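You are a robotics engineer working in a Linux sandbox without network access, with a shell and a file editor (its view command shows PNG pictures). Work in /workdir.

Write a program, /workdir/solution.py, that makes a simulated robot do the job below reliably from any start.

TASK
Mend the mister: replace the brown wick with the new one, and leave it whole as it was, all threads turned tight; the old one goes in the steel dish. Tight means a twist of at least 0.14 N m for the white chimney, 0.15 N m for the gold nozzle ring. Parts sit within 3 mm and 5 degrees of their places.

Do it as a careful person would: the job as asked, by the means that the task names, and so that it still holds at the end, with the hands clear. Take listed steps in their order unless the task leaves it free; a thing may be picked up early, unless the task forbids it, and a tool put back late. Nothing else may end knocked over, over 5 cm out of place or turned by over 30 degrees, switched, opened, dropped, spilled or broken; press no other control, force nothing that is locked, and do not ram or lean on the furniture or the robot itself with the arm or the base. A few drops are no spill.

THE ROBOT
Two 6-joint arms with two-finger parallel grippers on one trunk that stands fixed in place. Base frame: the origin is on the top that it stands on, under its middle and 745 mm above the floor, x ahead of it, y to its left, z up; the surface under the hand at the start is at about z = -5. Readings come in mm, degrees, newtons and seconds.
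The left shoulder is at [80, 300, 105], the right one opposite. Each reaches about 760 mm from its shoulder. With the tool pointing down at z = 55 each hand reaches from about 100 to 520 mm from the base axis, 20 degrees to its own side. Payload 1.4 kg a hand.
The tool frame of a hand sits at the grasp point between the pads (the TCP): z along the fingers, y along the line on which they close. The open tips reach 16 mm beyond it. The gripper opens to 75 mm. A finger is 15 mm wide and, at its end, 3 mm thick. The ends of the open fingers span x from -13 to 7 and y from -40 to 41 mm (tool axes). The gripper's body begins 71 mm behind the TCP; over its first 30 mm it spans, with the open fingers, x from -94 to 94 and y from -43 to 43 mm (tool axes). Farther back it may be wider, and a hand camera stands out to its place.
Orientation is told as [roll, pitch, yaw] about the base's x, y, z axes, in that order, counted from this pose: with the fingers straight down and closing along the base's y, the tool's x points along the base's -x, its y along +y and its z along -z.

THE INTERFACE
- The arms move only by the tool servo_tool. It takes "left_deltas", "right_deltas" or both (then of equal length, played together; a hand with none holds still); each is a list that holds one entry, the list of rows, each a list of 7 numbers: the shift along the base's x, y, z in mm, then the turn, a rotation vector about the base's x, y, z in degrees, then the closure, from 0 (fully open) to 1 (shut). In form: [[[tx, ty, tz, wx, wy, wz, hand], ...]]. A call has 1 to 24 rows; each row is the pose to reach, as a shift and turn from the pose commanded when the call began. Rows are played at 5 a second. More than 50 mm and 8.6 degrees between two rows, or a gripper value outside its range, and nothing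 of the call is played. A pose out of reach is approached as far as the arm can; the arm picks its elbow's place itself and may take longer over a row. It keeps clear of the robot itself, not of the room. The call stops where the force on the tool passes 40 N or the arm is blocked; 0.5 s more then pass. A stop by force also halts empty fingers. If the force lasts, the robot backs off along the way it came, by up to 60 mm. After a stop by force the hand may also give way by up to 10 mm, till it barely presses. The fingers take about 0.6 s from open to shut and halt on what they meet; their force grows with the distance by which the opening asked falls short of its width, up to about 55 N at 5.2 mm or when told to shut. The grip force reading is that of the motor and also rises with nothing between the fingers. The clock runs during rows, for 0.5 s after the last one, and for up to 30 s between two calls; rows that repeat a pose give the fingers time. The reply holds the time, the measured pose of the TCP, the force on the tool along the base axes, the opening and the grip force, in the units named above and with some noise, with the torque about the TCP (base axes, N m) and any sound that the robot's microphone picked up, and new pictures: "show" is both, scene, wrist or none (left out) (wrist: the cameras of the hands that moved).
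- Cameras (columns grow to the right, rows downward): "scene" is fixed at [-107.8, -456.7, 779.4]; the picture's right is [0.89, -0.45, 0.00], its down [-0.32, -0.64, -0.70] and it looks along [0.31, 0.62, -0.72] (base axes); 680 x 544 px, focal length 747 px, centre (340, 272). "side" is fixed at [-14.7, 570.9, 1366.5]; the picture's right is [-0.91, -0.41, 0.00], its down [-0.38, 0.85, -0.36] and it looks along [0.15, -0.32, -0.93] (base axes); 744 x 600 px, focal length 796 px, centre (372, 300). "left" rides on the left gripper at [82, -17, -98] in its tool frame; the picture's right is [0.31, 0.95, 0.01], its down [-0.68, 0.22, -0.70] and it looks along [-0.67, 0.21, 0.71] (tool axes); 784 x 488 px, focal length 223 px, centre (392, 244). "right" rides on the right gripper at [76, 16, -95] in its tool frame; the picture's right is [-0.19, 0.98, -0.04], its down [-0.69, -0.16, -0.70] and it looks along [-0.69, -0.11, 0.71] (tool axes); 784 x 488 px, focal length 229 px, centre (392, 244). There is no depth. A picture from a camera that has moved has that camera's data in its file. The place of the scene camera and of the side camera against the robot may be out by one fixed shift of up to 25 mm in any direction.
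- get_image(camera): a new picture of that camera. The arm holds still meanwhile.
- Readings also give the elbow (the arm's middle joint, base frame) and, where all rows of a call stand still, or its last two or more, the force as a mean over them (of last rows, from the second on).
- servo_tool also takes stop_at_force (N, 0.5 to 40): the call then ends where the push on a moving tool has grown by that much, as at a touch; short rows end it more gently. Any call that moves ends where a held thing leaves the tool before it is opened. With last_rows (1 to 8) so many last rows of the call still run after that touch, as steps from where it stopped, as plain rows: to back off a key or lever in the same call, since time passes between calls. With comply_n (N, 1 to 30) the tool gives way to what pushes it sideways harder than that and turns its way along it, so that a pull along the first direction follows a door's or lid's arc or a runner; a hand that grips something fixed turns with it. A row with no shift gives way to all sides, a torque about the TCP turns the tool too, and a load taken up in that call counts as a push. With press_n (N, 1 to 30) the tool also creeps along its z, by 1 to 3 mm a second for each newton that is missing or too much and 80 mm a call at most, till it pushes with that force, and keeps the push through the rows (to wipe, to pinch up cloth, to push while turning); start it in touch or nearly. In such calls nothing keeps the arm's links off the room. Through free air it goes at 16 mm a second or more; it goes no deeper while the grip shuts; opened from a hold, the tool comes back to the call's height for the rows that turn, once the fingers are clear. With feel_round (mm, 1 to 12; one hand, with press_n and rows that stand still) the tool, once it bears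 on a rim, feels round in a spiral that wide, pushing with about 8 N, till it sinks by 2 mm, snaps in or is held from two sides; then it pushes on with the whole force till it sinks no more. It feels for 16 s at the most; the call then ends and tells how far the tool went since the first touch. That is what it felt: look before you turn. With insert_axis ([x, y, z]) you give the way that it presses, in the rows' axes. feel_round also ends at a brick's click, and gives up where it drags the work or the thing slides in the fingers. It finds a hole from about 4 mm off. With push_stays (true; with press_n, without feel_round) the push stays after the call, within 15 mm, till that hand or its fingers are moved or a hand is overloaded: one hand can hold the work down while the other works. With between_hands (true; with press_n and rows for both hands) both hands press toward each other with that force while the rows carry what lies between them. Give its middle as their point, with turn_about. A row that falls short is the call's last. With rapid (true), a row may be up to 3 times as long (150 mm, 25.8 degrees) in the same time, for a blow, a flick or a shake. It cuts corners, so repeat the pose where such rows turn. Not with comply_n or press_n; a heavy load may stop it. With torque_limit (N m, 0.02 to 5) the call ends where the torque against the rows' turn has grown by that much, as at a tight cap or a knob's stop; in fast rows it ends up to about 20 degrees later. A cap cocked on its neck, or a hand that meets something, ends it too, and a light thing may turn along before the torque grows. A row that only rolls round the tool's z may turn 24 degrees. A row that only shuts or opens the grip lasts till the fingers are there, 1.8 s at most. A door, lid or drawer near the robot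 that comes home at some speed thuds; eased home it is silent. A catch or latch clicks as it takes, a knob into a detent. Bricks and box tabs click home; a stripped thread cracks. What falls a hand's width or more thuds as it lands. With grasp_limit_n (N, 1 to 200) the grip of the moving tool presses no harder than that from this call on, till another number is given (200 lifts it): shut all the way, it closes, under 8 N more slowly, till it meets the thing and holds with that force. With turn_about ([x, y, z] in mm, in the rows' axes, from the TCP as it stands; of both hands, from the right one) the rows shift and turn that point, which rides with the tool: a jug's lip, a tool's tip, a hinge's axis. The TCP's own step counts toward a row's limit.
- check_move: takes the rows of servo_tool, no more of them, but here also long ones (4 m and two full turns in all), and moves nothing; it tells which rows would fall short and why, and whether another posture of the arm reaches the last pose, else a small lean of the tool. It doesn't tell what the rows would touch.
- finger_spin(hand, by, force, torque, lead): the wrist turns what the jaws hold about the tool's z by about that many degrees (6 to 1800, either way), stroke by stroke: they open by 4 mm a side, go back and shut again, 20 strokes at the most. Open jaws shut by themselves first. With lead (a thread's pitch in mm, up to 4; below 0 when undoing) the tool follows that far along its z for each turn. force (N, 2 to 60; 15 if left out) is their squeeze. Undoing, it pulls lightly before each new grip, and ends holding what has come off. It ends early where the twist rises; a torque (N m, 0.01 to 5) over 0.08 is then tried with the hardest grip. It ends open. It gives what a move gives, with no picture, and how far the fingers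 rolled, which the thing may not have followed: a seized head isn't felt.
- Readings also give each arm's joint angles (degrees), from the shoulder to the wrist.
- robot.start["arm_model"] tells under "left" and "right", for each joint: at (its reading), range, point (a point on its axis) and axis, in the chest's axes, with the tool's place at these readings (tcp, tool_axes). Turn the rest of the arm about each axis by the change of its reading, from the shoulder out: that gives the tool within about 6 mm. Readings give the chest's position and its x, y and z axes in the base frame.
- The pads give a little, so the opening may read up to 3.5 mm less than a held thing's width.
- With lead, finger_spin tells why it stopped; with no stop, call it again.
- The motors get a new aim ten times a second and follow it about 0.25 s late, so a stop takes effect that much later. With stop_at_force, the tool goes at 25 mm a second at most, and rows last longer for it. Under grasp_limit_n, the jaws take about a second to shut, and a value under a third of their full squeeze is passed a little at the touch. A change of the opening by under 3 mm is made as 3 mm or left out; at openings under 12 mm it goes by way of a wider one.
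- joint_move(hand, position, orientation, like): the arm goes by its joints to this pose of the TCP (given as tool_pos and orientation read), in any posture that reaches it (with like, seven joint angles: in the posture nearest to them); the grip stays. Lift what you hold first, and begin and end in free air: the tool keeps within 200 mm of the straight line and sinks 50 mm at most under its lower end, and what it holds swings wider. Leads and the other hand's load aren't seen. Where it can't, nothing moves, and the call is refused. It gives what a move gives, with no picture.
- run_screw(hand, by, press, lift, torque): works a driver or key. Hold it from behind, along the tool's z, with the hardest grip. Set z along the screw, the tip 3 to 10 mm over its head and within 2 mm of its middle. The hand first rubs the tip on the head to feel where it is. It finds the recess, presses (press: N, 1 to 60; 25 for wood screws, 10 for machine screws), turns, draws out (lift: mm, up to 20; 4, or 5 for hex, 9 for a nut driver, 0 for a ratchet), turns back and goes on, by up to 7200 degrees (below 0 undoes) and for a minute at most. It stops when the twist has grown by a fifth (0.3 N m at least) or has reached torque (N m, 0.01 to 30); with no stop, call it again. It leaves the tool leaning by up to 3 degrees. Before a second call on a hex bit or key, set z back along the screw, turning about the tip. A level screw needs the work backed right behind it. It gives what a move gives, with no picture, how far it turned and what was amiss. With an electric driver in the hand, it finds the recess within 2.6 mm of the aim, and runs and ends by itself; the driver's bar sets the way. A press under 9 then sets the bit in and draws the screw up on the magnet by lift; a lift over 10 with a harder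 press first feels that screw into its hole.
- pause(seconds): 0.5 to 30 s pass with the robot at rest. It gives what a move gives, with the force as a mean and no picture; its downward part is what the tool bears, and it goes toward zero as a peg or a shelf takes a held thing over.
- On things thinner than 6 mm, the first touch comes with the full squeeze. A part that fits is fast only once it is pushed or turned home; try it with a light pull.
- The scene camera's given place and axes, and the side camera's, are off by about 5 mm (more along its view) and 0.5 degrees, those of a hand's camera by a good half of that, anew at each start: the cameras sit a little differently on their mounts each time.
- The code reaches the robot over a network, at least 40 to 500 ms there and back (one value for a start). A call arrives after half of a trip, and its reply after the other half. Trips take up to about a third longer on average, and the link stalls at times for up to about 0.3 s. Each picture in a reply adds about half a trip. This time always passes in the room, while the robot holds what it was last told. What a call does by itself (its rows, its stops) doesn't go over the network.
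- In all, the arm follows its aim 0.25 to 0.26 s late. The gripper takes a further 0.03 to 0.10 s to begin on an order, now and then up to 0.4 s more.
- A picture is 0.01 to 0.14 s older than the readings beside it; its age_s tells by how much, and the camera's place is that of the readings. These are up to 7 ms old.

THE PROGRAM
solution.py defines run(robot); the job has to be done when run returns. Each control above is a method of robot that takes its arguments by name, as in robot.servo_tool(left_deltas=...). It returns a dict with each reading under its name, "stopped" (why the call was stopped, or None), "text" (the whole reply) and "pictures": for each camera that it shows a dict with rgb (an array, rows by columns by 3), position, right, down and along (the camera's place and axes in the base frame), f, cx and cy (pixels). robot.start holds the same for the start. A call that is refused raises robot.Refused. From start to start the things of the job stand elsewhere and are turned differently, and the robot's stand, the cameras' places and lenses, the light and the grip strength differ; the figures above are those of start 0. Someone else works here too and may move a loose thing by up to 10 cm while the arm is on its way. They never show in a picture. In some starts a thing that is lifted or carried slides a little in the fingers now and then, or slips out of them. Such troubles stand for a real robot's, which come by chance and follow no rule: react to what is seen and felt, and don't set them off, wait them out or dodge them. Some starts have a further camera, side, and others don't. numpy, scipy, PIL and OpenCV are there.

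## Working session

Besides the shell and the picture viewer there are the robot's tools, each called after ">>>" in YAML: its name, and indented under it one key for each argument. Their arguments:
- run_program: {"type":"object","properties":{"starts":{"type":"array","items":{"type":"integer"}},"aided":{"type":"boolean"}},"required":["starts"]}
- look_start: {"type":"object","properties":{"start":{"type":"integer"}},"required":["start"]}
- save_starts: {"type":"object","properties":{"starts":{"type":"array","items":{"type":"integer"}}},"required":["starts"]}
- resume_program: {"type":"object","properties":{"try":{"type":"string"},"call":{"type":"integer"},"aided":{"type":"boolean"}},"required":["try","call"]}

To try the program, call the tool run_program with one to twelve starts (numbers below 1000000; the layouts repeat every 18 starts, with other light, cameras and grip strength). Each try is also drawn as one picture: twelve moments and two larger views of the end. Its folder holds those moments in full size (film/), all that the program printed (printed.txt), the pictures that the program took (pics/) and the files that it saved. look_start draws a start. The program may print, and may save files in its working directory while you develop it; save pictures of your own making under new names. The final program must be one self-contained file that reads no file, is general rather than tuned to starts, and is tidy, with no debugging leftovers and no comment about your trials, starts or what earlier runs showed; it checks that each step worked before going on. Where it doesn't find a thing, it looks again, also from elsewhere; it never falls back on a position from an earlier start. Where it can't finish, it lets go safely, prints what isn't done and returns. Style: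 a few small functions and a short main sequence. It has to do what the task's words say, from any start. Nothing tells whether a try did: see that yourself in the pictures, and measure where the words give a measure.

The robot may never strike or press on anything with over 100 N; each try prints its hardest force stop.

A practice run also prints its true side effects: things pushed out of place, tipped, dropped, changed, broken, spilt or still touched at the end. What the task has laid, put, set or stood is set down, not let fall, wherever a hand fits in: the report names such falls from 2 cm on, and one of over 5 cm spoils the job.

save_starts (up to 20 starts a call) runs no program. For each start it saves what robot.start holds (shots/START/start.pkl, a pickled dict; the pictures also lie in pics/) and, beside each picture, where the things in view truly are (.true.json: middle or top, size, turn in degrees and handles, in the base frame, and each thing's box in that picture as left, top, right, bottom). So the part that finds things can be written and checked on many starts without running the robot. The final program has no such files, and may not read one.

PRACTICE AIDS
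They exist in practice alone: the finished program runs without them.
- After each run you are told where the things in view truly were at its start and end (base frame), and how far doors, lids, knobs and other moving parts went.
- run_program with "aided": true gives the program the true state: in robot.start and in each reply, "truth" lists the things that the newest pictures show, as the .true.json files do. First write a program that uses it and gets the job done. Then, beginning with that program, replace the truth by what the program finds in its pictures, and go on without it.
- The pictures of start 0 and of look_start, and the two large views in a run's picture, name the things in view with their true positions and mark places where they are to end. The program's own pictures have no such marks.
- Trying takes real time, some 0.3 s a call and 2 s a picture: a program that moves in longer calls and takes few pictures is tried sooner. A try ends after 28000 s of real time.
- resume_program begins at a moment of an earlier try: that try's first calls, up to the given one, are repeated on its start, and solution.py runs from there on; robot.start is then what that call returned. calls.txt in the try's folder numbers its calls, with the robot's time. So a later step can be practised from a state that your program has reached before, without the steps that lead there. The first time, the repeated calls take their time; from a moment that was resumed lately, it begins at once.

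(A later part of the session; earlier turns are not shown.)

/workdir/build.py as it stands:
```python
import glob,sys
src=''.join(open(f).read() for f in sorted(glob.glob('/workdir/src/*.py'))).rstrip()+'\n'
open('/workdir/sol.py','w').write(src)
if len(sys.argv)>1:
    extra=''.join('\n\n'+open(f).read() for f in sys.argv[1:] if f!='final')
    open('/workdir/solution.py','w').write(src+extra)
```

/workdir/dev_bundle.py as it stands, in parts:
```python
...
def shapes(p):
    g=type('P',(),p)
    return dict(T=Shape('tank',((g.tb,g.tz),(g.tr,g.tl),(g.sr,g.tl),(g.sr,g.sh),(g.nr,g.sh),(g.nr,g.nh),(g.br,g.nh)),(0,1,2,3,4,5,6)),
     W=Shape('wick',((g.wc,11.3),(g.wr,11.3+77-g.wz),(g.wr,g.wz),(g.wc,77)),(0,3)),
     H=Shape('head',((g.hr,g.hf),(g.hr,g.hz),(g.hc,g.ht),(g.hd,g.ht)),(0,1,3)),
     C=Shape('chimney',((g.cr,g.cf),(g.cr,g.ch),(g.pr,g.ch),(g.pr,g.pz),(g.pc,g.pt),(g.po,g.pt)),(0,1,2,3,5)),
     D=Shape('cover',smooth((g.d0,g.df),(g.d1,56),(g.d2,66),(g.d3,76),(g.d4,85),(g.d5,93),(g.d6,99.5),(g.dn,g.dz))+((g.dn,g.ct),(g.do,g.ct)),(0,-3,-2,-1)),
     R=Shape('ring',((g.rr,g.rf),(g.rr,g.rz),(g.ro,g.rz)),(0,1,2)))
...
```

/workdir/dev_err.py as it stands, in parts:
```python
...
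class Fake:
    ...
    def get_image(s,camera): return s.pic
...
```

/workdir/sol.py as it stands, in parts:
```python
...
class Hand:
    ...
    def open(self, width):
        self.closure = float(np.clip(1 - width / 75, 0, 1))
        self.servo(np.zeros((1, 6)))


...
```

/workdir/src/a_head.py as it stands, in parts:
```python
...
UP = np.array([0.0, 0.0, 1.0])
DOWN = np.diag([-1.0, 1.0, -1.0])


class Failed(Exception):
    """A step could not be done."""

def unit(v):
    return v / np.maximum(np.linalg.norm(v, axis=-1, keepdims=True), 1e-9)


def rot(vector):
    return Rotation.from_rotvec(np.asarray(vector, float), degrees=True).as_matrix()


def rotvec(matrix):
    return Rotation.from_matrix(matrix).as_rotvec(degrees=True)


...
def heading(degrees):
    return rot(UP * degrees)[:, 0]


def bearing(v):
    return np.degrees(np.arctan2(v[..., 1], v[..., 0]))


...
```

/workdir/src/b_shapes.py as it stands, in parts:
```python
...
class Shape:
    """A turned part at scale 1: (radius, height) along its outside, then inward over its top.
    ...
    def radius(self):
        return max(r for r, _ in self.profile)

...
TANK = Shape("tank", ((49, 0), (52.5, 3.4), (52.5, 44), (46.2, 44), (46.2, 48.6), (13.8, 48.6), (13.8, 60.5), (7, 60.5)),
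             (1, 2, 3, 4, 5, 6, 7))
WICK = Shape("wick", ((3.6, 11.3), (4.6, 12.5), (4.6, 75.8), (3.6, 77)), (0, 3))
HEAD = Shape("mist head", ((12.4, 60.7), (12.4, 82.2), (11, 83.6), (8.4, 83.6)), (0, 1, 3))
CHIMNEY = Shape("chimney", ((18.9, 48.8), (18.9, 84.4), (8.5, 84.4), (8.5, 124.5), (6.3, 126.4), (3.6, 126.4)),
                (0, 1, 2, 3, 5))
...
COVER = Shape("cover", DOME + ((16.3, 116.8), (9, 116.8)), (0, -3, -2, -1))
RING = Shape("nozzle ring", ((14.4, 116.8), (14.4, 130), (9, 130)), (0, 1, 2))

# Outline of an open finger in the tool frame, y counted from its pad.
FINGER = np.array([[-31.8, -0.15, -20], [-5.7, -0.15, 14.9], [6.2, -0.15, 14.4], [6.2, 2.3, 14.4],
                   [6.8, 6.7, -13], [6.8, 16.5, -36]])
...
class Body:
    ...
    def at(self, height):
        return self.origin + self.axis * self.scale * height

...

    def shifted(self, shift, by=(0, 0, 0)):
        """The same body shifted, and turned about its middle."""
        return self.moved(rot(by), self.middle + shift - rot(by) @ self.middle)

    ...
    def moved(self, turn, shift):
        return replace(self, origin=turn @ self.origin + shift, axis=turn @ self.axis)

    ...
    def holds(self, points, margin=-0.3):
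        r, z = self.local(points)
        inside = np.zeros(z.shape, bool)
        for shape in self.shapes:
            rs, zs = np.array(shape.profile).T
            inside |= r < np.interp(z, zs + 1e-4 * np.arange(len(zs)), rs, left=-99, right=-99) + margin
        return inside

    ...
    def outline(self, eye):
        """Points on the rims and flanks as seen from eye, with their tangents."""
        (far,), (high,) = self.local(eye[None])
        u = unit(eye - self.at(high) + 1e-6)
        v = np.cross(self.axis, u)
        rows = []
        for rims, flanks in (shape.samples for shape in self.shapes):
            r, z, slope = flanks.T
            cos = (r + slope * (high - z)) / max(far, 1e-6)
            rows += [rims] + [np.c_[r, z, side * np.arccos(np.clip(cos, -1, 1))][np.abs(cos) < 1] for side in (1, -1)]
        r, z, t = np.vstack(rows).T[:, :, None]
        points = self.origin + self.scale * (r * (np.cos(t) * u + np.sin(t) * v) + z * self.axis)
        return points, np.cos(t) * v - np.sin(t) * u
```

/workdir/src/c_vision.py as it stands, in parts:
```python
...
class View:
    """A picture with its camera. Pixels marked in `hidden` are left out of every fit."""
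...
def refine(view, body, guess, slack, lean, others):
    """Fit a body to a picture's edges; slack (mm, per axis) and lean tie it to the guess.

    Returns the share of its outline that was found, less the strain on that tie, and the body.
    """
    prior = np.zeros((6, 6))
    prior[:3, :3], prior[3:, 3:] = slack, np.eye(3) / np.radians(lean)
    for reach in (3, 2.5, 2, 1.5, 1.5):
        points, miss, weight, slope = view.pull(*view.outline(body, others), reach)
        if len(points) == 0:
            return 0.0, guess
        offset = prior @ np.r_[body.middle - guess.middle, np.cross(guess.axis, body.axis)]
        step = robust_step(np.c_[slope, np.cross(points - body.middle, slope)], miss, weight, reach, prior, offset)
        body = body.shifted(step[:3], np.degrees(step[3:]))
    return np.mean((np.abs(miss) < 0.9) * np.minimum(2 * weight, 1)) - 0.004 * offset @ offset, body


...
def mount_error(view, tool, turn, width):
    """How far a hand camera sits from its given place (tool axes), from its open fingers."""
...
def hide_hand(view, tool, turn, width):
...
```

View /workdir/start0/pics/000_scene.png

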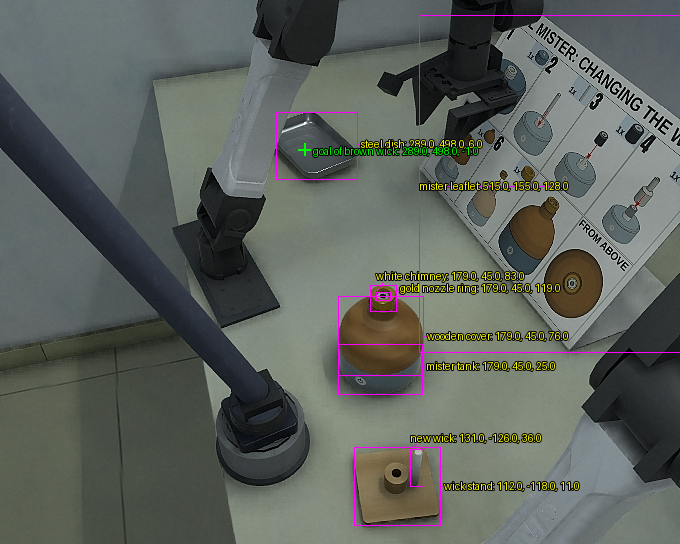

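```bash
cd /workdir && ls exp runs && cat exp/base.py && for n in 2 3 4 5 6 7 8; do echo "--- e$n"; cat exp/e$n.py 2>/dev/null; done
```

```text
exp:
base.py
e1.py
e10.py
e2.py
e3.py
e4.py
e5.py
e6.py
e7.py
e8.py
e9.py
log.py

runs:
002_start0
003_start0
004_start0
005_start0
006_start0
007_start0
008_start0
009_start0
010_start0
011_start1
011_start14
011_start8
012_start0
012_start6
import numpy as np, pickle, os, time
from scipy.spatial.transform import Rotation as Rot
np.set_printoptions(precision=2,suppress=True,linewidth=200)
DOWN=np.diag([-1.,1,-1])
def rotm(v): return Rot.from_rotvec(np.radians(v)).as_matrix()
def rotv(R): return np.degrees(Rot.from_matrix(R).as_rotvec())
def ori(yaw,tilt=0,spin=0): return rotm([0,0,yaw])@rotm([0,-tilt,0])@rotm([0,0,spin])@DOWN
LOG=[]
class Hand:
    def __init__(s,robot,side):
        s.r=robot;s.side=side;s.last=robot.start;s.grip=0.0
        s.base=np.array([60,300 if side=='left' else -300,0.])
    def __getitem__(s,k): return np.array(s.last[s.side+'_'+k])
    @property
    def p(s): return s['tool_pos']
    @property
    def R(s): return Rot.from_euler('xyz',s['orientation'],degrees=True).as_matrix()@DOWN
    def az(s,p): return np.degrees(np.arctan2(p[1]-s.base[1],p[0]-s.base[0]))
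    def call(s,name,**k):
        r=getattr(s.r,name)(**k)
        if s.side+'_tool_pos' in r: s.last=r
        LOG.append((name,k,r))
        return r
    def rep(s,tag=''):
        print(tag,'t',s.last['clock'],'p',s.p,'o',s['orientation'],'F',s['ft_force'],'T',s['ft_torque'],'w',s['width'],s['finger_force'],s.last['stopped'])
    def rows(s,rows,**k):
        return s.call('servo_tool',**{s.side+'_deltas':[[list(map(float,r)) for r in rows]]},**k)
    def rel(s,d,w=(0,0,0),step=25,astep=6,hold=0,**k):
        d=np.array(d,float);w=np.array(w,float)
        n=int(max(1,np.ceil(np.linalg.norm(d)/step),np.ceil(np.linalg.norm(w)/astep)))
        while n>24-hold:
            s.rows([[*(d*i/n),*(w*i/n),s.grip] for i in range(1,21)],**k)
            d=d*(n-20)/n;w=w*(n-20)/n;n-=20
        return s.rows([[*(d*i/n),*(w*i/n),s.grip] for i in list(range(1,n+1))+[n]*hold],**k)
    def to(s,p,R=None,**k):
        return s.rel(np.array(p)-s.p,(0,0,0) if R is None else rotv(R@s.R.T),**k)
    def arc(s,p,R,step=30):
        p0,R0=s.p,s.R
        a0,a1=s.az(p0),s.az(p)
        r0,r1=np.hypot(*(p0-s.base)[:2]),np.hypot(*(np.array(p)-s.base)[:2])
        L0=rotm([0,0,-a0])@R0;L1=rotm([0,0,-a1])@R;w=rotv(L1@L0.T)
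        n=int(max(1,np.ceil((abs(a1-a0)+np.linalg.norm(w))/7),np.ceil((np.linalg.norm([r1-r0,p[2]-p0[2]])+np.radians(abs(a1-a0))*max(r0,r1))/step)))
        P=[(s.base+rotm([0,0,a0+(a1-a0)*u])@[r0+(r1-r0)*u,0,p0[2]+(p[2]-p0[2])*u],rotm([0,0,a0+(a1-a0)*u])@rotm(w*u)@L0) for u in np.arange(1,n+1)/n]
        for i in range(0,n,24):
            r=s.rows([[*(q-p0),*rotv(Q@R0.T),s.grip] for q,Q in P[i:i+24]])
            p0,R0=P[min(i+23,n-1)]
        return r
    def setgrip(s,g,**k):
        s.grip=g
        return s.rows([[0,0,0,0,0,0,g]],**k)
    def pic(s,cam=None):
        return s.call('get_image',camera=cam or s.side)
def truth(r): return {t['name']:t for t in r.get('truth',[])}
def run(robot):
    LOG.append(('start',{},robot.start))
    try: main(robot)
    finally: pickle.dump(LOG,open('log.pkl','wb'))
def extra(r):
    return ' | '.join(l for l in r['text'].split('\n') if not l.startswith(('left_','right_','chest','clock','left joints','right joints')))
def show(h,names=('tank','ring','cover','chimney','head','wick'),cam=None):
    T=truth(h.pic(cam))
    print('   TRUTH',[(n,t.get('centre'),t['yaw'],t.get('tilt')) for n,t in T.items() if any(k in n for k in names)])
    return T
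def settle(h,p,R,n=4,tol=1.0):
    h.to(p,R)
    for i in range(n):
        e=np.array(p)-h.p
        if np.linalg.norm(e)<tol: break
        h.rel(e*0.7,rotv(R@h.R.T)*0.7)
    h.rep('settled')
def resume(robot,side,grip):
    h=Hand(robot,side);h.grip=grip;h.call('pause',seconds=0.5);h.rep('resumed');return h
def down(h,d,f=4,step=4):
    r=h.rel([0,0,-d],step=step,stop_at_force=f);h.rep('down');print('   ',extra(r));return r
def pol(h,az,r,z): return h.base+[r*np.cos(np.radians(az)),r*np.sin(np.radians(az)),z]
def turn(h,deg,dz=0,astep=10,**k):
    n=int(np.ceil(abs(deg)/astep)); z=-h.R[:,2]
    r=h.rows([[0,0,dz*i/n,*(z*deg*i/n),h.grip] for i in range(1,n+1)],**k);h.rep('turn %g'%deg);print('   ',extra(r));return r
def align(h,name,xy,z=None,n=5,tol=0.8):
    for i in range(n):
        t=truth(h.pic())[name]; e=np.r_[np.array(xy)[:2]-t['centre'][:2],0 if z is None else z-t['centre'][2]]
        print('   align',e,t['tilt'])
        if np.linalg.norm(e)<tol+0.3: break
        h.rel(e*0.8)
def vturn(h,deg,dz=0,astep=10,**k):
    n=int(np.ceil(abs(deg)/astep))
    r=h.rows([[0,0,dz*i/n,0,0,deg*i/n,h.grip] for i in range(1,n+1)],**k);h.rep('turn %g'%deg);return r
def regrip(h,c,a,spin,z,g=0.3):
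    h.setgrip(g);vturn(h,(a+spin-h['orientation'][2]+180)%360-180 if abs(spin)<5 else spin-((h['orientation'][2]-a+180)%360-180),astep=20)
    settle(h,np.r_[c[:2],z],ori(a,0,spin),n=2);h.setgrip(1);h.rep('shut')
--- e2
def main(robot):
    T=truth(robot.start)
    c=np.array(T['gold nozzle ring']['centre']); top=T['gold nozzle ring']['foot_top_z'][1]
    h=Hand(robot,'left')
    r=h.arc([320,300,200],ori(0,20))
    a=h.az(c)
    h.arc([c[0],c[1],200],ori(a,15))
    h.grip=0.3
    settle(h,[c[0],c[1],top+30],ori(a,0))
    settle(h,[c[0],c[1],top+5],ori(a,0))
    show(h)
    h.setgrip(1);h.rep('shut');show(h)
    for i in range(4):
        r=h.rel([0,0,0],[0,0,10],astep=5);h.rep('turn');show(h)
    h.setgrip(0.4);h.rel([0,0,0],[0,0,-40])
    for i in range(3):
        r=h.call('finger_spin',hand='left',by=-360,lead=-2.0,force=30);h.rep('spin');print(extra(r));show(h)
        if h['width']<31: break
    h.grip=1
    h.rel([0,0,25]);h.rep('lift');show(h)
--- e3
def main(robot):
    h=resume(robot,'left',1)
    c=np.array([171.,47,0]);a=h.az(c)
    h.arc(pol(h,-30,280,165),ori(-30));h.to(pol(h,-30,280,30),ori(-30));h.rep();show(h)
    down(h,30,step=2);show(h)
    h.setgrip(0.4);h.rel([0,0,40]);show(h)
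    h.arc(pol(h,-40,280,190),ori(-40,25));h.arc(c+[0,0,180],ori(a,25));h.grip=0.2
    settle(h,c+[0,0,150],ori(a,25));show(h)
    u=np.array([np.cos(np.radians(a)),np.sin(np.radians(a)),0])
    settle(h,c+[0,0,116]-3*u,ori(a,25));show(h)
    h.setgrip(1);h.rep('shut');show(h)
    for i in range(4):
        h.rel([0,0,25],step=10);h.rep('lift');show(h)
    h.pic('scene')
    p=h.p;h.arc(pol(h,0,220,p[2]),ori(0,25));show(h);h.pic('scene')
    h.rel([0,0,-125]);h.rep();down(h,40,step=2);show(h)
    h.setgrip(0.2);h.rel([0,0,60]);show(h)
    h.arc(pol(h,-30,260,190),ori(-30,25));h.arc(c+[0,0,170],ori(a,45));show(h)
    h.to(c+[0,0,160],ori(a,0));show(h);h.pic('scene')
    settle(h,c+[0,0,130],ori(a,0));show(h)
    settle(h,c+[0,0,90],ori(a,0));show(h)
--- e4
def main(robot):
    h=resume(robot,'left',0.2)
    c=np.array([171.,47,0]);a=h.az(c)
    turn(h,-80,astep=20)
    settle(h,c+[0,0,82],ori(a,0,-80));show(h)
    h.setgrip(1);h.rep('shut');show(h)
    r=h.rows([[0,0,0,0,0,0,1]]*5,press_n=20);h.rep('press');print(extra(r));show(h)
    for i in range(4):
        turn(h,15,astep=3,press_n=20);show(h)
    turn(h,100,astep=10);show(h)
    for k in range(4):
        h.setgrip(0.3);turn(h,-170,astep=20);h.setgrip(1);h.rep('shut');turn(h,170,dz=1,astep=15);show(h)
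    h.rel([0,0,10],stop_at_force=6);h.rep('lift');show(h)
    turn(h,-85,astep=15)
    for i in range(2):
        h.rel([0,0,25],step=10);h.rep('lift');show(h)
    h.pic('scene')
--- e5
def main(robot):
    h=resume(robot,'left',1)
    c=np.array([170.,49,0]);a=h.az(c)
    h.arc(pol(h,-40,200,140),ori(-40));settle(h,pol(h,-40,200,40),ori(-40));show(h)
    down(h,30,step=2);show(h)
    h.setgrip(0.3);h.rel([0,0,90]);show(h)
    h.arc(c+[0,0,130],ori(a,0));show(h)
    settle(h,c+[0,0,100],ori(a,0));show(h)
    settle(h,c+[0,0,100],ori(a,30));T=show(h);print(T['black mist head'])
    settle(h,c+[0,0,T['black mist head']['centre'][2]+7],ori(a,0));show(h)
    h.setgrip(1,grasp_limit_n=25);h.rep('shut');show(h)
    for i in range(4):
        h.rel([0,0,4 if i<2 else 15],step=2);h.rep('lift');T=show(h)
    print(T)
    h.arc(pol(h,-48,270,120),ori(-48));settle(h,pol(h,-48,270,30),ori(-48));show(h)
    down(h,30,step=2);show(h)
    h.setgrip(0.3);h.rel([0,0,90]);show(h)
    h.arc(c+[0,0,130],ori(a,0));T=show(h);print(T)
    settle(h,c+[0,0,100],ori(a,0));show(h)
    settle(h,c+[0,0,100],ori(a,30));T=show(h)
--- e6
def main(robot):
    h=resume(robot,'left',0.5)
    c=np.array([171.,48,0]);a=h.az(c);u=np.array([np.cos(np.radians(a)),np.sin(np.radians(a)),0])
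    settle(h,c+[0,0,71]-3*u,ori(a,30));show(h)
    h.setgrip(1,grasp_limit_n=15);h.rep('shut');show(h)
    h.rel([0,0,30],step=5);h.rep('lift');show(h)
    h.rel([0,0,60],step=10);h.rep('lift');show(h)
    d=np.array([289.,498,0]);b=h.az(d)
    h.arc(pol(h,-30,240,190),ori(-30,30));h.arc(pol(h,b,280,190),ori(b,30));show(h)
    h.to(pol(h,b,320,80),ori(b,-20));show(h)
    down(h,70,step=3);show(h)
    h.setgrip(0.6);show(h);h.rel([0,0,80]);show(h)
    h.arc(pol(h,b,260,200),ori(b,25))
    w=np.array([131.,-126,0]);b=h.az(w);u=np.array([np.cos(np.radians(b)),np.sin(np.radians(b)),0])
    h.arc(pol(h,b,260,200),ori(b,25));show(h)
    h.grip=0.4
    settle(h,w+[0,0,100],ori(b,25));show(h)
    settle(h,w+[0,0,65]-3*u,ori(b,25));show(h)
    h.setgrip(1,grasp_limit_n=15);h.rep('shut');show(h)
    h.rel([0,0,20],step=3);h.rep('lift');show(h)
    h.rel([0,0,60],step=10);h.rep('lift');show(h)
    h.arc(c+[0,0,135],ori(a,25));align(h,'new wick',c,95);show(h)
    down(h,65,step=3);show(h)
    h.setgrip(0.5);show(h);h.rel([0,0,50]);T=show(h)
    p=np.array([243.,100,0]);b=h.az(p)
    h.grip=0.35
    h.arc(p+[0,0,120],ori(b));settle(h,p+[0,0,40],ori(b));show(h);settle(h,p+[0,0,16],ori(b));show(h)
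    h.setgrip(1,grasp_limit_n=25);h.rep('shut');h.rel([0,0,100]);show(h)
    h.arc(c+[0,0,105],ori(a));align(h,'black mist head',c,92);show(h)
    down(h,35,step=2);show(h)
    h.setgrip(0.35);h.rel([0,0,70]);show(h)
    p=np.array([215.,174,0]);b=h.az(p);h.grip=0.2
    h.arc(p+[0,0,140],ori(b));settle(h,p+[0,0,70],ori(b));show(h);settle(h,p+[0,0,36],ori(b));show(h)
    h.setgrip(1,grasp_limit_n=200);h.rep('shut');h.rel([0,0,100]);show(h)
    h.arc(c+[0,0,130],ori(a));align(h,'white chimney',c,124);show(h)
    down(h,50,step=3);show(h)
--- e7
def main(robot):
    h=resume(robot,'left',1)
    c=np.array([171.,51,0]);a=h.az(c)
    for k in range(6):
        regrip(h,c,a,85,88)
        r=h.rows([[0,0,0,0,0,0,1]]*3,press_n=14);h.rep('press')
        for j in range(6):
            r=vturn(h,-28,astep=4,press_n=14,torque_limit=0.15);T=show(h,('tank','chimney'))
            if r['stopped']: print(extra(r));break
        if r['stopped']: break
    for j in range(8):
        r=vturn(h,-3,astep=1,press_n=20);h.call('pause',seconds=1);h.rep('rest');T=show(h,('tank','chimney'))
        if h['ft_torque'][2]>0.4:break
    for j in range(14):
        r=vturn(h,4,astep=1,press_n=20);h.call('pause',seconds=1);h.rep('rest');T=show(h,('tank','chimney'))
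--- e8
def main(robot):
    h=resume(robot,'left',1)
    c=np.array([171.,52,0]);a=h.az(c)
    r=vturn(h,-60,astep=3,press_n=20,torque_limit=0.25);print(extra(r));show(h)
    h.setgrip(0.3);h.rel([0,0,75]);h.to(c+[0,0,160],ori(a,10));h.grip=0.2
    p=np.array([279.,303,0]);b=h.az(p);u=np.array([np.cos(np.radians(b)),np.sin(np.radians(b)),0])
    h.arc(p+[0,0,170],ori(b,25));settle(h,p+[0,0,100],ori(b,25));show(h);settle(h,p+[0,0,74]-3*u,ori(b,25));show(h)
    h.setgrip(1);h.rep('shut');h.rel([0,0,140]);show(h)
    h.arc(c+[0,0,215],ori(a,25));align(h,'wooden cover',c+[4,0,0],170);show(h)
    for i in range(4):
        r=down(h,25,f=6,step=3);show(h)
        if r['stopped']:break
    h.setgrip(0.2);show(h);h.rel([0,0,40]);show(h)
    p=np.array([302.,163,0]);b=h.az(p);h.grip=0.3
    h.arc(p+[0,0,150],ori(b));settle(h,p+[0,0,40],ori(b));show(h);settle(h,p+[0,0,17],ori(b));show(h)
    h.setgrip(1);h.rep('shut');h.rel([0,0,135]);show(h)
    h.arc(c+[0,0,155],ori(a));align(h,'gold nozzle ring',c,135);show(h)
    down(h,20,step=2);show(h)
    z=h.p[2]
    for k in range(6):
        if k: regrip(h,c,a,85,z)
        r=h.rows([[0,0,0,0,0,0,1]]*3,press_n=14);h.rep('press')
        for j in range(3 if k else 1):
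            r=vturn(h,-56,astep=4,press_n=14,torque_limit=0.15);T=show(h)
            if r['stopped']: print(extra(r));break
        if r['stopped']: break
    for j in range(12):
        r=vturn(h,-5,astep=1,press_n=30);print(extra(r));h.call('pause',seconds=1);h.rep('rest');T=show(h)
```

```bash
cd /workdir && cat pr.py; python3 -c "
import pickle
st=pickle.load(open('shots/0/start.pkl','rb'))
print(st['arm_model']['left']); print(st['arm_model']['right']); print([k for k in st])
print(st['text'][:1500])
"; cat shots/0/pics/000_side.true.json | head -c 2500
```

```text
import sys,re
t=open(sys.argv[1]+'/printed.txt').read()
t=re.sub(r", \('(new wick|wick stand)'.*?\)","",t) if len(sys.argv)<3 else t
t=t.replace('.0,',',').replace('.0]',']').replace('mister ','').replace('wooden ','').replace('white ','').replace('gold nozzle ','').replace("'","")
t=re.sub(r'stopped in row (\d+).*',r'STOP row \1',t)
prev=set()
for l in t.split('\n'):
    if 'TRUTH' in l:
        it=re.findall(r'\([^()]*\)',l); new=[i for i in it if i not in prev]; prev|=set(it); l='   T '+' '.join(new) if new else ''
    if l.strip(): print(l[:250])
{'at': [0.28, 24.72, 0.01, 73.15, 81.6, 89.54, 0.79], 'range': [[-148.0, 173.0], [-88.0, 118.0], [0.0, 0.0], [2.0, 175.0], [-88.0, 88.0], [2.0, 178.0], [-118.0, 118.0]], 'point': [[60.0, 300.0, -40.9], [80.0, 299.9, 0.0], [80.0, 299.9, 0.0], [190.4, 299.3, 239.8], [441.3, 298.1, 265.7], [481.5, 298.0, 192.1], [442.3, 297.9, 156.4]], 'axis': [[0.0, 0.0, -1.0], [0.0048, 1.0, 0.0], [0.0, 0.0, 0.0], [0.0048, 1.0, 0.0], [0.0048, 1.0, 0.0], [0.9999, -0.0048, 0.0091], [-0.0091, 0.0081, 0.9999]], 'slides': [False, False, False, False, False, False, False], 'tcp': [399.5, 296.4, 25.0], 'tool_axes': [[-0.9999, -0.0089, -0.009], [-0.0088, 0.9999, -0.0081], [0.0091, -0.0081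, -0.9999]]}
{'at': [0.21, 24.85, 0.0, 72.77, 81.9, 89.56, -0.36], 'range': [[-148.0, 173.0], [-88.0, 118.0], [0.0, 0.0], [2.0, 175.0], [-88.0, 88.0], [2.0, 178.0], [-118.0, 118.0]], 'point': [[60.0, -300.0, -40.9], [80.0, -299.9, 0.0], [80.0, -299.9, 0.0], [190.9, -299.5, 239.6], [441.7, -298.6, 266.6], [481.8, -298.4, 192.9], [442.6, -298.3, 157.3]], 'axis': [[0.0, 0.0, 1.0], [-0.0037, 1.0, 0.0], [0.0, 0.0, 0.0], [-0.0037, 1.0, 0.0], [-0.0037, 1.0, 0.0], [-1.0, -0.0037, -0.0084], [0.0083, 0.0077, -0.9999]], 'slides': [False, False, False, False, False, False, False], 'tcp': [399.7, -297.7, 25.9], 'tool_axes': [[-0.9999, -0.01, -0.0084], [-0.01, 0.9999, 0.0076], [0.0083, 0.0077, -0.9999]]}
['stopped', 'text', 'clock', 'left_tool_pos', 'left_orientation', 'left_ft_force', 'left_ft_torque', 'left_width', 'left_finger_force', 'left_joint angles', 'left_elbow', 'right_tool_pos', 'right_orientation', 'right_ft_force', 'right_ft_torque', 'right_width', 'right_finger_force', 'right_joint angles', 'right_elbow', 'chest position', 'chest axes', 'pictures', 'arm_model']
clock: 0.0
left_tool_pos: [399.5, 296.4, 130.1]
left_orientation: [-0.5, -0.5, 0.5]
left_ft_force: [0.0, -0.4, -1.1]
left_ft_torque: [0.02, 0.0, -0.03]
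left_width: 74.9
left_finger_force: 0.0
left_joint angles: [0.3, 24.7, 0.0, 73.2, 81.6, 89.5, 0.8]
left_elbow: [189.9, 299.0, 344.8]
right_tool_pos: [399.4, -297.6, 130.8]
right_orientation: [0.4, -0.5, 0.6]
right_ft_force: [0.1, 1.2, 0.5]
right_ft_torque: [-0.01, -0.01, -0.02]
right_width: 74.9
right_finger_force: 0.1
right_joint angles: [0.2, 24.8, 0.0, 72.8, 81.9, 89.6, -0.4]
right_elbow: [190.9, -299.2, 345.0]
chest position: [0.1, 0.1, 104.9]
chest axes: [[1.0, 0.0, 0.0], [0.0, 1.0, 0.0], [0.0, 0.0, 1.0]]
{"time_s": 0.0, "things": [{"name": "mister tank", "centre": [179.0, 45.0, 25.0], "size": [105.0, 105.0, 60.0], "yaw": -55.0, "tilt": 0, "foot_top_z": [-5.0, 55.0], "box": [350, 278, 408, 306]}, {"name": "new wick", "centre": [131.0, -126.0, 36.0], "size": [9.0, 9.0, 66.0], "yaw": 101.0, "tilt": 0, "foot_top_z": [3.0, 69.0], "box": [437, 194, 444, 214]}, {"name": "wooden cover", "centre": [179.0, 45.0, 76.0], "size": [105.0, 105.0, 73.0], "yaw": -55.0, "tilt": 0, "foot_top_z": [39.0, 112.0], "box": [350, 240, 409, 299]}, {"name": "white chimney", "centre": [179.0, 45.0, 83.0], "size": [38.0, 38.0, 78.0], "yaw": -55.0, "tilt": 0, "foot_top_z": [44.0, 122.0], "box": [375, 248, 385, 256]}, {"name": "gold nozzle ring", "centre": [179.0, 45.0, 119.0], "size": [30.0, 29.0, 13.0], "yaw": -55.0, "tilt": 0, "foot_top_z": [112.0, 126.0], "box": [371, 244, 389, 263]}, {"name": "mist dish", "top": [289.0, 498.0, -1.0], "size": [143.0, 88.0], "yaw": -84.0}, {"name": "mister leaflet", "centre": [515.0, 155.0, 128.0], "size": [420.0, 193.0, 265.0], "yaw": -93.0, "tilt": 0, "foot_top_z": [-5.0, 260.0], "box": [45, 79, 290, 382]}, {"name": "steel dish", "centre": [289.0, 498.0, 6.0], "size": [160.0, 103.0, 21.0], "yaw": -84.0, "tilt": 0, "foot_top_z": [-5.0, 16.0], "box": [163, 429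, 250, 536]}, {"name": "wick stand", "centre": [112.0, -118.0, 11.0], "size": [85.0, 85.0, 31.0], "yaw": -109.0, "tilt": 0, "foot_top_z": [-5.0, 26.0], "box": [416, 193, 477, 248]}]}
```

```bash
cd /workdir && python3 - <<'EOF'
import re
def sub(f,a,b,n=1):
    s=open(f).read(); assert s.count(a)>=1,(f,a); open(f,'w').write(s.replace(a,b,n))
sub('src/a_head.py','''DOWN = np.diag([-1.0, 1.0, -1.0])
''','''DOWN = np.diag([-1.0, 1.0, -1.0])
RANDOM = np.random.default_rng(0)
''')
sub('src/a_head.py','''def unit(v):''','''class Slipped(Exception):
    """A part has left the fingers."""


def length(v):
    return np.linalg.norm(v, axis=-1)


def unit(v):''')
sub('src/a_head.py','np.maximum(np.linalg.norm(v, axis=-1, keepdims=True), 1e-9)','np.maximum(length(v), 1e-9)[..., None]')
sub('src/a_head.py','''    return rot(UP * degrees)[:, 0]''','''    return rot(np.multiply.outer(degrees, UP))[..., 0]''')
sub('src/b_shapes.py','''RING = Shape("nozzle ring", ((14.4, 116.8), (14.4, 130), (9, 130)), (0, 1, 2))
''','''RING = Shape("nozzle ring", ((14.4, 116.8), (14.4, 130), (9, 130)), (0, 1, 2))
STACK = (TANK, WICK, HEAD, CHIMNEY, COVER, RING)
STAND = Shape("stand", ((80, 3), (80, 30)), ())  # the room that the stand takes up round its wick
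''')
sub('src/b_shapes.py','''    def shifted(self, shift''','''    @property
    def foot(self):
        return self.at(self.shapes[0].foot)

    @property
    def top(self):
        return self.at(max(shape.top for shape in self.shapes))

    def only(self, *shapes):
        return replace(self, shapes=shapes)

    def shifted(self, shift''')
sub('src/b_shapes.py','''(shape.samples for shape in self.shapes):''','''(shape.samples for shape in self.shapes if shape.rims):''')
sub('src/b_shapes.py','''        points = self.origin + self.scale * (r * (np.cos(t) * u + np.sin(t) * v) + z * self.axis)
        return points, np.cos(t) * v - np.sin(t) * u
''','''        points = self.origin + self.scale * (r * (np.cos(t) * u + np.sin(t) * v) + z * self.axis)
        bare = ~self.holds(points + unit(eye - points), -1)
        return points[bare], (np.cos(t) * v - np.sin(t) * u)[bare]
''')
sub('src/c_vision.py','''    return np.mean((np.abs(miss) < 0.9) * np.minimum(2 * weight, 1)) - 0.004 * offset @ offset, body''',
'''    found = (np.abs(miss) < 0.9) * np.minimum(2 * weight, 1)
    return found.sum() / max(len(found), 30) - 0.004 * offset @ offset, body''')
EOF
cat > src/d_arm.py <<'EOF'
# ---------------------------------------------------------------- kinematics and clearance

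LINK_BALLS = 14
# The trunk's foot and post and the arms' foot plates, as rods with a radius.
FIXTURES = (([0, 0, -50], [0, 0, 40], 60), ([0, 0, 70], [-175, 0, 560], 26),
            ([60, 215, -25], [60, 385, -25], 58), ([60, -215, -25], [60, -385, -25], 58))
LEAFLET = np.array([[side * 210, *edge] for side in (1, -1) for edge in ((-96, 0), (40, 268), (97, 0))])
DISH_FLOOR, DISH_RIM, DISH_CORNER = 4, 23, 18


class Arm:
    """The geometry of one arm. Joint angles come as arrays of n by 6."""

    def __init__(self, start, side):
        model, chest = start["arm_model"][side], np.array(start["chest position"])
        self.used = np.ptp(model["range"], axis=1) > 0
        self.at, self.range, self.points, self.axes = (
            np.array(model[key], float)[self.used] for key in ("at", "range", "point", "axis"))
        self.points += chest
        self.base = self.points[0] * [1, 1, 0]
        self.tcp, self.turn = chest + model["tcp"], rot(rotvec(np.transpose(model["tool_axes"])))

    def chain(self, q):
        """Tool position and axes, and a point and the axis of each joint."""
        turn, shift = np.tile(np.eye(3), (len(q), 1, 1)), np.zeros((len(q), 3))
        points, axes = [], []
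        for point, axis, by in zip(self.points, unit(self.axes), (q - self.at).T):
            points.append(turn @ point + shift)
            axes.append(turn @ axis)
            turn = turn @ rot(by[:, None] * axis)
            shift = points[-1] - turn @ point
        return turn @ self.tcp + shift, turn @ self.turn, np.stack(points, 1), np.stack(axes, 1)

    def solve(self, p, turn, limits, seed=None):
        """Joint angles for tool poses, and how far each is missed. At a joint's limit the tool leans."""
        turn = np.reshape(turn, (-1, 3, 3))
        p = np.broadcast_to(p, (len(turn), 3))
        q = np.tile((0, 20, 80, 60, 90, 0) if seed is None else seed, (len(p), 1)).astype(float)
        if seed is None:
            q[:, 0] = self.axes[0, 2] * bearing(p - 150 * turn[:, :, 2] - self.base)
        for _ in range(30):
            tool, axes, points, joints = self.chain(q)
            miss = np.c_[p - tool, 0.7 * rotvec(turn @ axes.transpose(0, 2, 1))]
            slope = np.concatenate([np.radians(np.cross(joints, tool[:, None] - points)), 0.7 * joints], 2)
            for _ in range(2):
                step = np.linalg.solve(slope @ slope.transpose(0, 2, 1) + 0.005 * np.eye(6), slope @ miss[..., None])[..., 0]
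                slope[(q <= limits[:, 0]) & (step < 0) | (q >= limits[:, 1]) & (step > 0)] = 0
            q = np.clip(q + step / np.maximum(np.abs(step).max(1, keepdims=True) / 25, 1), *limits.T)
            if np.abs(step).max() < 0.005:
                break
        return q, length(miss * [1, 1, 1, 1.4, 1.4, 1.4])

    def balls(self, q, carried):
        """Balls (x, y, z, radius) that cover the links, then those carried in the tool frame."""
        p, turn, points, axes = self.chain(q)
        shoulder, elbow, wrist = points[:, 1], points[:, 2], points[:, 3]
        hump = elbow + 60 * np.cross(unit(wrist - elbow), axes[:, 2]) + 0.15 * (wrist - elbow)
        centres = [a + (b - a) * t for a, b in ((shoulder, elbow), (hump, wrist)) for t in np.linspace(0, 1, 6)]
        centres += [points[:, 4] + axes[:, 4] * out for out in (-35, 15)]
        links = np.concatenate([np.stack(centres, 1), np.full((len(q), LINK_BALLS, 1), 42)], 2)
        carried = np.tile(carried, (len(q), 1, 1))
        carried[..., :3] = carried[..., :3] @ turn.transpose(0, 2, 1) + p[:, None]
        return np.concatenate([links, carried], 1)


def gripper_balls(width, camera):
    """Balls (x, y, z, radius) in the tool frame that cover a gripper and, last, its camera."""
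    finger = np.array([[0, 0, 9, 7], [-5, 1, -2, 12], [-12, 4, -20, 19], [-22, 11, -48, 28]], float)
    body = [[-44, 0, -85, 50], [-44, 0, -125, 42], [25, camera[1] / 2, -120, 20], [*(camera + [6, 0, -9]), 28]]
    return np.vstack([(finger + [0, width / 2, 0, 0]) * [1, side, 1, 1] for side in (1, -1)] + [body])


def rod_distance(points, a, b):
    along = np.clip(((points - a) * (b - a)).sum(-1) / ((b - a) ** 2).sum(-1), 0, 1)
    return length(points - a - along[..., None] * (b - a))


@dataclass
class Dish:
    centre: np.ndarray
    yaw: float
    size: tuple

    def beyond(self, points):
        """How far points lie outside the rim, seen from above."""
        out = np.abs((points - self.centre)[..., :2] @ rot(UP * self.yaw)[:2, :2]) - np.array(self.size) / 2 + DISH_CORNER
        return length(np.maximum(out, 0)) + np.minimum(out.max(-1), 0) - DISH_CORNER


class Area:
    """The convex hull of discs, seen from above."""
    WAYS = heading(np.arange(0, 360, 5))[:, :2].T

    def __init__(self):
        self.extent = np.full(72, -1e4)

    def add(self, centres, radii):
        self.extent = np.maximum(self.extent, (np.atleast_2d(centres)[:, :2] @ self.WAYS + np.reshape(radii, (-1, 1))).max(0))

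    def depth(self, points):
        return (self.extent - points[..., :2] @ self.WAYS).min(-1)


class Room:
    """What is known of the table and the things on it."""

    def __init__(self):
        self.table = -5.0
        self.floor = 285.0  # the height that hands keep above what has not been found yet
        self.leaflet = None  # foot centre and axes
        self.dish = None
        self.things = {}
        self.top, self.air = Area(), Area()  # where there is sure to be table, and to be no wall
        for a, b, _ in FIXTURES:
            self.cover([a, b] if b[2] < 100 else a, 40, 100)

    def cover(self, centres, top, air):
        self.top.add(centres, top)
        self.air.add(centres, air)

    def distance(self, points, skip=()):
        """A lower bound of the distance from points to the things on the table."""
        gaps = [rod_distance(points, np.array(a), np.array(b)) - r for a, b, r in FIXTURES]
        if self.leaflet:
            u, n, z = np.moveaxis((points - self.leaflet[0]) @ self.leaflet[1], -1, 0)
            gaps.append(np.max([np.abs(u) - 210, n - 97, z - 265, -(n + 96) * 0.89 + z * 0.45], 0) - 12)
        if self.dish:
            out = [np.abs(self.dish.beyond(points) + 4) - 4, points[..., 2] - self.table - DISH_RIM]
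            gaps.append(np.hypot(*np.maximum(out, 0)))
        for name, body in self.things.items():
            if name not in skip:
                r, z = body.local(points)
                for shape in body.shapes:
                    gaps.append(body.scale * np.hypot(*np.maximum([r - shape.radius, np.maximum(z - shape.top, shape.foot - z)], 0)))
        return np.min(gaps, 0)


EOF
cat > src/e_hand.py <<'EOF'
# ---------------------------------------------------------------- moving a hand

class Hand:
    """One arm with its gripper and camera. Poses are readings corrected by the joint offsets."""
    FRICTION = np.array([0.1, 0.15, 0.2, 0.55, 0.35, 0.5])  # degrees by which each joint trails

    def __init__(self, robot, side, room):
        self.robot, self.side, self.room = robot, side, room
        self.arm = Arm(robot.start, side)
        self.other = None  # the other hand
        self.home = None  # joint angles of the raised rest pose, once the arm has been there
        self.offset, self.slack = np.zeros(6), np.zeros(6)
        self.closure = 0.0
        self.held, self.held_width = None, 0.0  # the body in the fingers, in the tool frame
        self.note(robot.start)
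        view = View(robot.start["pictures"][side])
        self.camera = (view.eye - self.p) @ self.turn + mount_error(view, self.p, self.turn, self.width)
        self.camera_axes = view.axes @ self.turn
        balls = self.balls(self.q[None])[0]
        room.air.add(balls[:, :3], balls[:, 3] + 10)

    def read(self, name):
        return np.array(self.reply[f"{self.side}_{name}"], float)

    def note(self, reply):
        self.reply = reply
        self.width = self.read("width")
        turn = Rotation.from_euler("xyz", self.read("orientation"), degrees=True).as_matrix() @ DOWN
        seed = self.read("joint angles")[self.arm.used]
        self.motors = self.arm.solve(self.read("tool_pos"), turn, self.arm.range + [-5, 5], seed)[0][0]
        self.correct(self.offset)

    def correct(self, offset):
        self.offset, self.q = offset, self.motors + offset
        self.p, self.turn = self.pose(self.q)
        self.limits = self.arm.range + [2, -2] + offset[:, None]

    def pose(self, q):
        (p,), (turn,), _, _ = self.arm.chain(q[None])
        return p, turn

    def in_tool(self, body):
        return body.moved(self.turn.T, -self.p @ self.turn)

    @property
    def load(self):
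        """The held body in the base frame."""
        return self.held.moved(self.turn, self.p)

    def view(self, picture=None):
        view = View(picture or self.robot.get_image(camera=self.side)["pictures"][self.side])
        view.motors = self.motors
        self.place_camera(view)
        hide_hand(view, self.p, self.turn, self.width)
        return view

    def place_camera(self, view):
        p, turn = self.pose(view.motors + self.offset)
        view.eye, view.axes = p + turn @ self.camera, self.camera_axes @ turn.T

    def servo(self, rows, **options):
        rows = [[*map(float, row), float(self.closure)] for row in rows]
        self.note(self.robot.servo_tool(**{f"{self.side}_deltas": [rows]}, **options))
        if self.held and self.width < self.held_width - 4:
            raise Slipped()
        return self.reply["stopped"]

    def open(self, width):
        self.held, self.closure = None, np.clip(1 - width / 75, 0, 1)
        self.servo(np.zeros((1, 6)))

    def shut(self, squeeze):
        self.closure = 1
        self.servo(np.zeros((2, 6)), grasp_limit_n=squeeze)

    def play(self, path, **options):
        """Run through joint poses, the command leading each joint by its friction. Returns why it stopped."""
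        aims, last = [self.motors + self.slack], self.q
        for q in path:
            self.slack, last = np.clip(self.slack + 8 * (q - last), -self.FRICTION, self.FRICTION), q
            aims.append(q - self.offset + self.slack)
        p, turn = self.arm.chain(np.array(aims + aims[-1:]))[:2]
        for i in range(0, len(path) + 1, 24):
            stopped = self.servo(np.c_[p[i + 1:i + 25] - p[i], rotvec(turn[i + 1:i + 25] @ turn[i].T)], **options)
            if stopped:
                self.slack = np.zeros(6)
                return stopped
        self.slack = np.clip(aims[-1] - self.motors, -self.FRICTION, self.FRICTION)

    def move(self, path):
        if self.play(path):
            raise Failed(f"the {self.side} arm was stopped: {self.reply['stopped']}")

    def line(self, p, turn, step=15):
        """Joint poses along the straight way to a tool pose."""
        by = rotvec(turn @ self.turn.T)
        t = np.linspace(0, 1, 2 + int(max(length(p - self.p) / step, length(by) / 5)))[1:, None]
        return self.arm.solve(self.p + t * (p - self.p), rot(t * by) @ self.turn, self.limits, self.q)[0]

    def nudged(self, shift):
        """The joint pose that shifts the tool a little without the wrist, whose joints stick more."""
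        _, _, (points,), (axes,) = self.arm.chain(self.q[None])
        slope = np.radians(np.cross(axes[:3], self.p - points[:3]))
        return self.q + np.r_[np.linalg.solve(slope @ slope.T + 0.01 * np.eye(3), slope @ shift), 0, 0, 0]

    def glide(self, p, turn=None, tolerance=0.8, spot=(0, 0, 15)):
        """Go straight to a pose, and take up what the soft joints leave undone at a spot of the tool."""
        turn = self.turn if turn is None else turn
        for _ in range(6):
            path = self.line(p, turn)
            aim, axes = self.pose(path[-1])
            miss = aim + axes @ spot - self.p - self.turn @ spot
            if length(miss) > 5 or length(rotvec(axes @ self.turn.T) * [1, 1, 0.3]) > 1.2:
                self.move(path)
            elif length(miss) > tolerance:
                self.move([self.nudged(miss)])
            else:
                break

    def balls(self, q):
        """Balls round the arm, the gripper and what it holds."""
        gripper = gripper_balls(self.width, self.camera)
        return self.arm.balls(q, np.vstack([gripper, self.held.balls()]) if self.held else gripper)

    def clearance(self, q, skip=(), low=False):
        """The least distance to the room and to the robot itself, for each joint pose.

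        With `low`, the fingers and their load may come down to the table.
        """
        room, balls = self.room, self.balls(q)
        centres, radii = balls[..., :3], balls[..., 3]
        others = np.vstack([self.other.balls(self.other.q[None])[0], [*(self.other.arm.base + 40 * UP), 55]])
        gaps = [(room.distance(centres, skip) - radii)[:, 2:], room.air.depth(centres) - radii + 25,
                (centres[..., 2] - radii - room.floor + 100 * (low & (radii < 22)))[:, 6:],
                (cdist(centres.reshape(-1, 3), others[:, :3]) - others[:, 3]).min(1).reshape(radii.shape) - radii]
        for a, b in ((self.arm.base, centres[:, :1]), (centres[:, :1], centres[:, 5:6])):
            gaps.append((rod_distance(centres, a, b) - radii - 36)[:, LINK_BALLS:])
        return np.concatenate(gaps, 1).min(1)

    def between(self, *corners):
        """Joint poses through the corners, close enough together to be rows."""
        parts = []
        for a, b in zip(corners, corners[1:]):
            p, turn = self.arm.chain(np.linspace(a, b, 9))[:2]
            rows = max(length(np.diff(p, axis=0)).max() / 30, length(rotvec(turn[1:] @ turn[:-1].transpose(0, 2, 1))).max() / 6.5)
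            parts.append(np.linspace(a, b, 2 + int(8 * rows))[1:])
        return np.vstack(parts)

    def route(self, goal, margin=30):
        """A short joint path to the goal that keeps clear of things and, with a load, does not tip it much."""
        ends = self.clearance(np.array([self.q, goal]))
        best = (np.inf, None)
        for attempt in range(400):
            corners = np.linspace(self.q, goal, 2 + min(attempt, 1) + attempt % 2 * (attempt > 50))
            noise = RANDOM.normal(size=corners[1:-1].shape) * [12, 12, 15, 20, 12, 20] * RANDOM.uniform(0.2, 2.5)
            corners[1:-1] = np.clip(corners[1:-1] + noise, *self.limits.T)
            path = self.between(*corners)
            if len(path) < best[0]:
                gaps, rows = self.clearance(path), np.arange(len(path))
                least = np.minimum(ends[0] - 3 + 2 * rows, ends[1] - 3 + 2 * rows[::-1])
                cost = len(path) + 0.5 * np.maximum(margin - gaps, 0).sum()
                if cost < best[0] and np.all(gaps > np.minimum(least, 12)):
                    best = cost, path
            if attempt % 100 == 0 and best[1] is not None and (attempt or gaps.min() > min(*ends - 1, margin)):
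                break
        return best[1]

    def travel(self, goals):
        """Go to the first of some joint poses to which there is a free way, and return its index."""
        for i, goal in enumerate(goals[:5]):
            path = self.route(goal)
            if path is not None:
                self.move(path)
                return i
        raise Failed(f"the {self.side} arm has no free way")

    def sight(self, q, points, skip):
        """For each joint pose: the share of the points that the camera sees, and the camera's place."""
        p, turn = self.arm.chain(q)[:2]
        eyes, local = p + turn @ self.camera, (points - p[:, None]) @ turn
        x, y, z = np.moveaxis((local - self.camera) @ self.camera_axes.T, -1, 0)
        seen = (np.abs(x) < 1.45 * z) & (np.abs(y) < 0.92 * z)
        for *centre, radius in [*gripper_balls(self.width, self.camera)[:-2], *(self.held.balls() if self.held else [])]:
            seen &= rod_distance(np.array(centre), self.camera, local) > radius
        for t in np.linspace(0.1, 0.8, 8):
            seen &= self.room.distance(eyes[:, None] + t * (points - eyes[:, None]), skip) > 0
        return seen.mean(1), eyes

    def look_at(self, target, radius, distance, used, skip=()):
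        """A picture of a ball from about that distance, in a posture unlike those in the list `used`."""
        n = 2500
        turn = rot(UP * RANDOM.uniform(-180, 180, (n, 1))) @ rot(RANDOM.normal(0, 24, (n, 3)) * [1, 1, 0]) @ DOWN
        ray = unit(RANDOM.uniform([-1.1, -0.8, 1], [1.1, 0.1, 1], (n, 3))) @ self.camera_axes
        spot = self.camera + ray * distance * np.exp(RANDOM.exponential(0.4, (n, 1)))
        q = self.arm.solve(target - np.einsum("nij,nj->ni", turn, spot), turn, self.limits)[0]
        gaps = self.clearance(q)
        q, gaps = q[gaps > 15], gaps[gaps > 15]
        seen, eyes = self.sight(q, target + radius * np.vstack([heading(np.arange(0, 360, 60)), UP / 2, 0 * UP]), skip)
        cost = (6 * (1 - seen) + 2 * np.abs(np.log(length(eyes - target) / distance)) + (unit(eyes - target)[:, 2] - 0.8) ** 2 / 0.08
                + length(q - self.q) / 150 + np.maximum(45 - gaps, 0) / 30
                + sum(2.5 * np.exp(-(length(q - old) / 70) ** 2) for old in used))
        self.travel(q[np.argsort(cost)])
        used.append(self.q)
        return self.view()

    def rise(self):
        """Go up to the rest pose, the first time from the start pose."""
        if self.home is None:
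            self.move(self.line(np.r_[self.p[:2], max(self.p[2], 170)], self.turn))
            self.move(self.line(np.r_[self.p[:2], 325], rot(UP * bearing(self.p - self.arm.base)) @ rot([0, -40, 0]) @ DOWN))
            self.home = self.q
        else:
            self.travel([self.home])


EOF
```

```text
(no output)
```

```bash
cd /workdir && wc -l src/*.py && python3 build.py && python3 -c "import sol; print('ok')" && tail -12 src/e_hand.py && grep -n "Slipped\|RANDOM" src/a_head.py && grep -n "STACK\|def only\|bare" src/b_shapes.py
```

```text
   65 src/a_head.py
  140 src/b_shapes.py
  223 src/c_vision.py
  137 src/d_arm.py
  215 src/e_hand.py
   71 src/f_find.py
  851 total
ok
        return self.view()

    def rise(self):
        """Go up to the rest pose, the first time from the start pose."""
        if self.home is None:
            self.move(self.line(np.r_[self.p[:2], max(self.p[2], 170)], self.turn))
            self.move(self.line(np.r_[self.p[:2], 325], rot(UP * bearing(self.p - self.arm.base)) @ rot([0, -40, 0]) @ DOWN))
            self.home = self.q
        else:
            self.travel([self.home])


18:RANDOM = np.random.default_rng(0)
25:class Slipped(Exception):
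55:STACK = (TANK, WICK, HEAD, CHIMNEY, COVER, RING)
86:    def only(self, *shapes):
137:        bare = ~self.holds(points + unit(eye - points), -1)
138:        return points[bare], (np.cos(t) * v - np.sin(t) * u)[bare]
```

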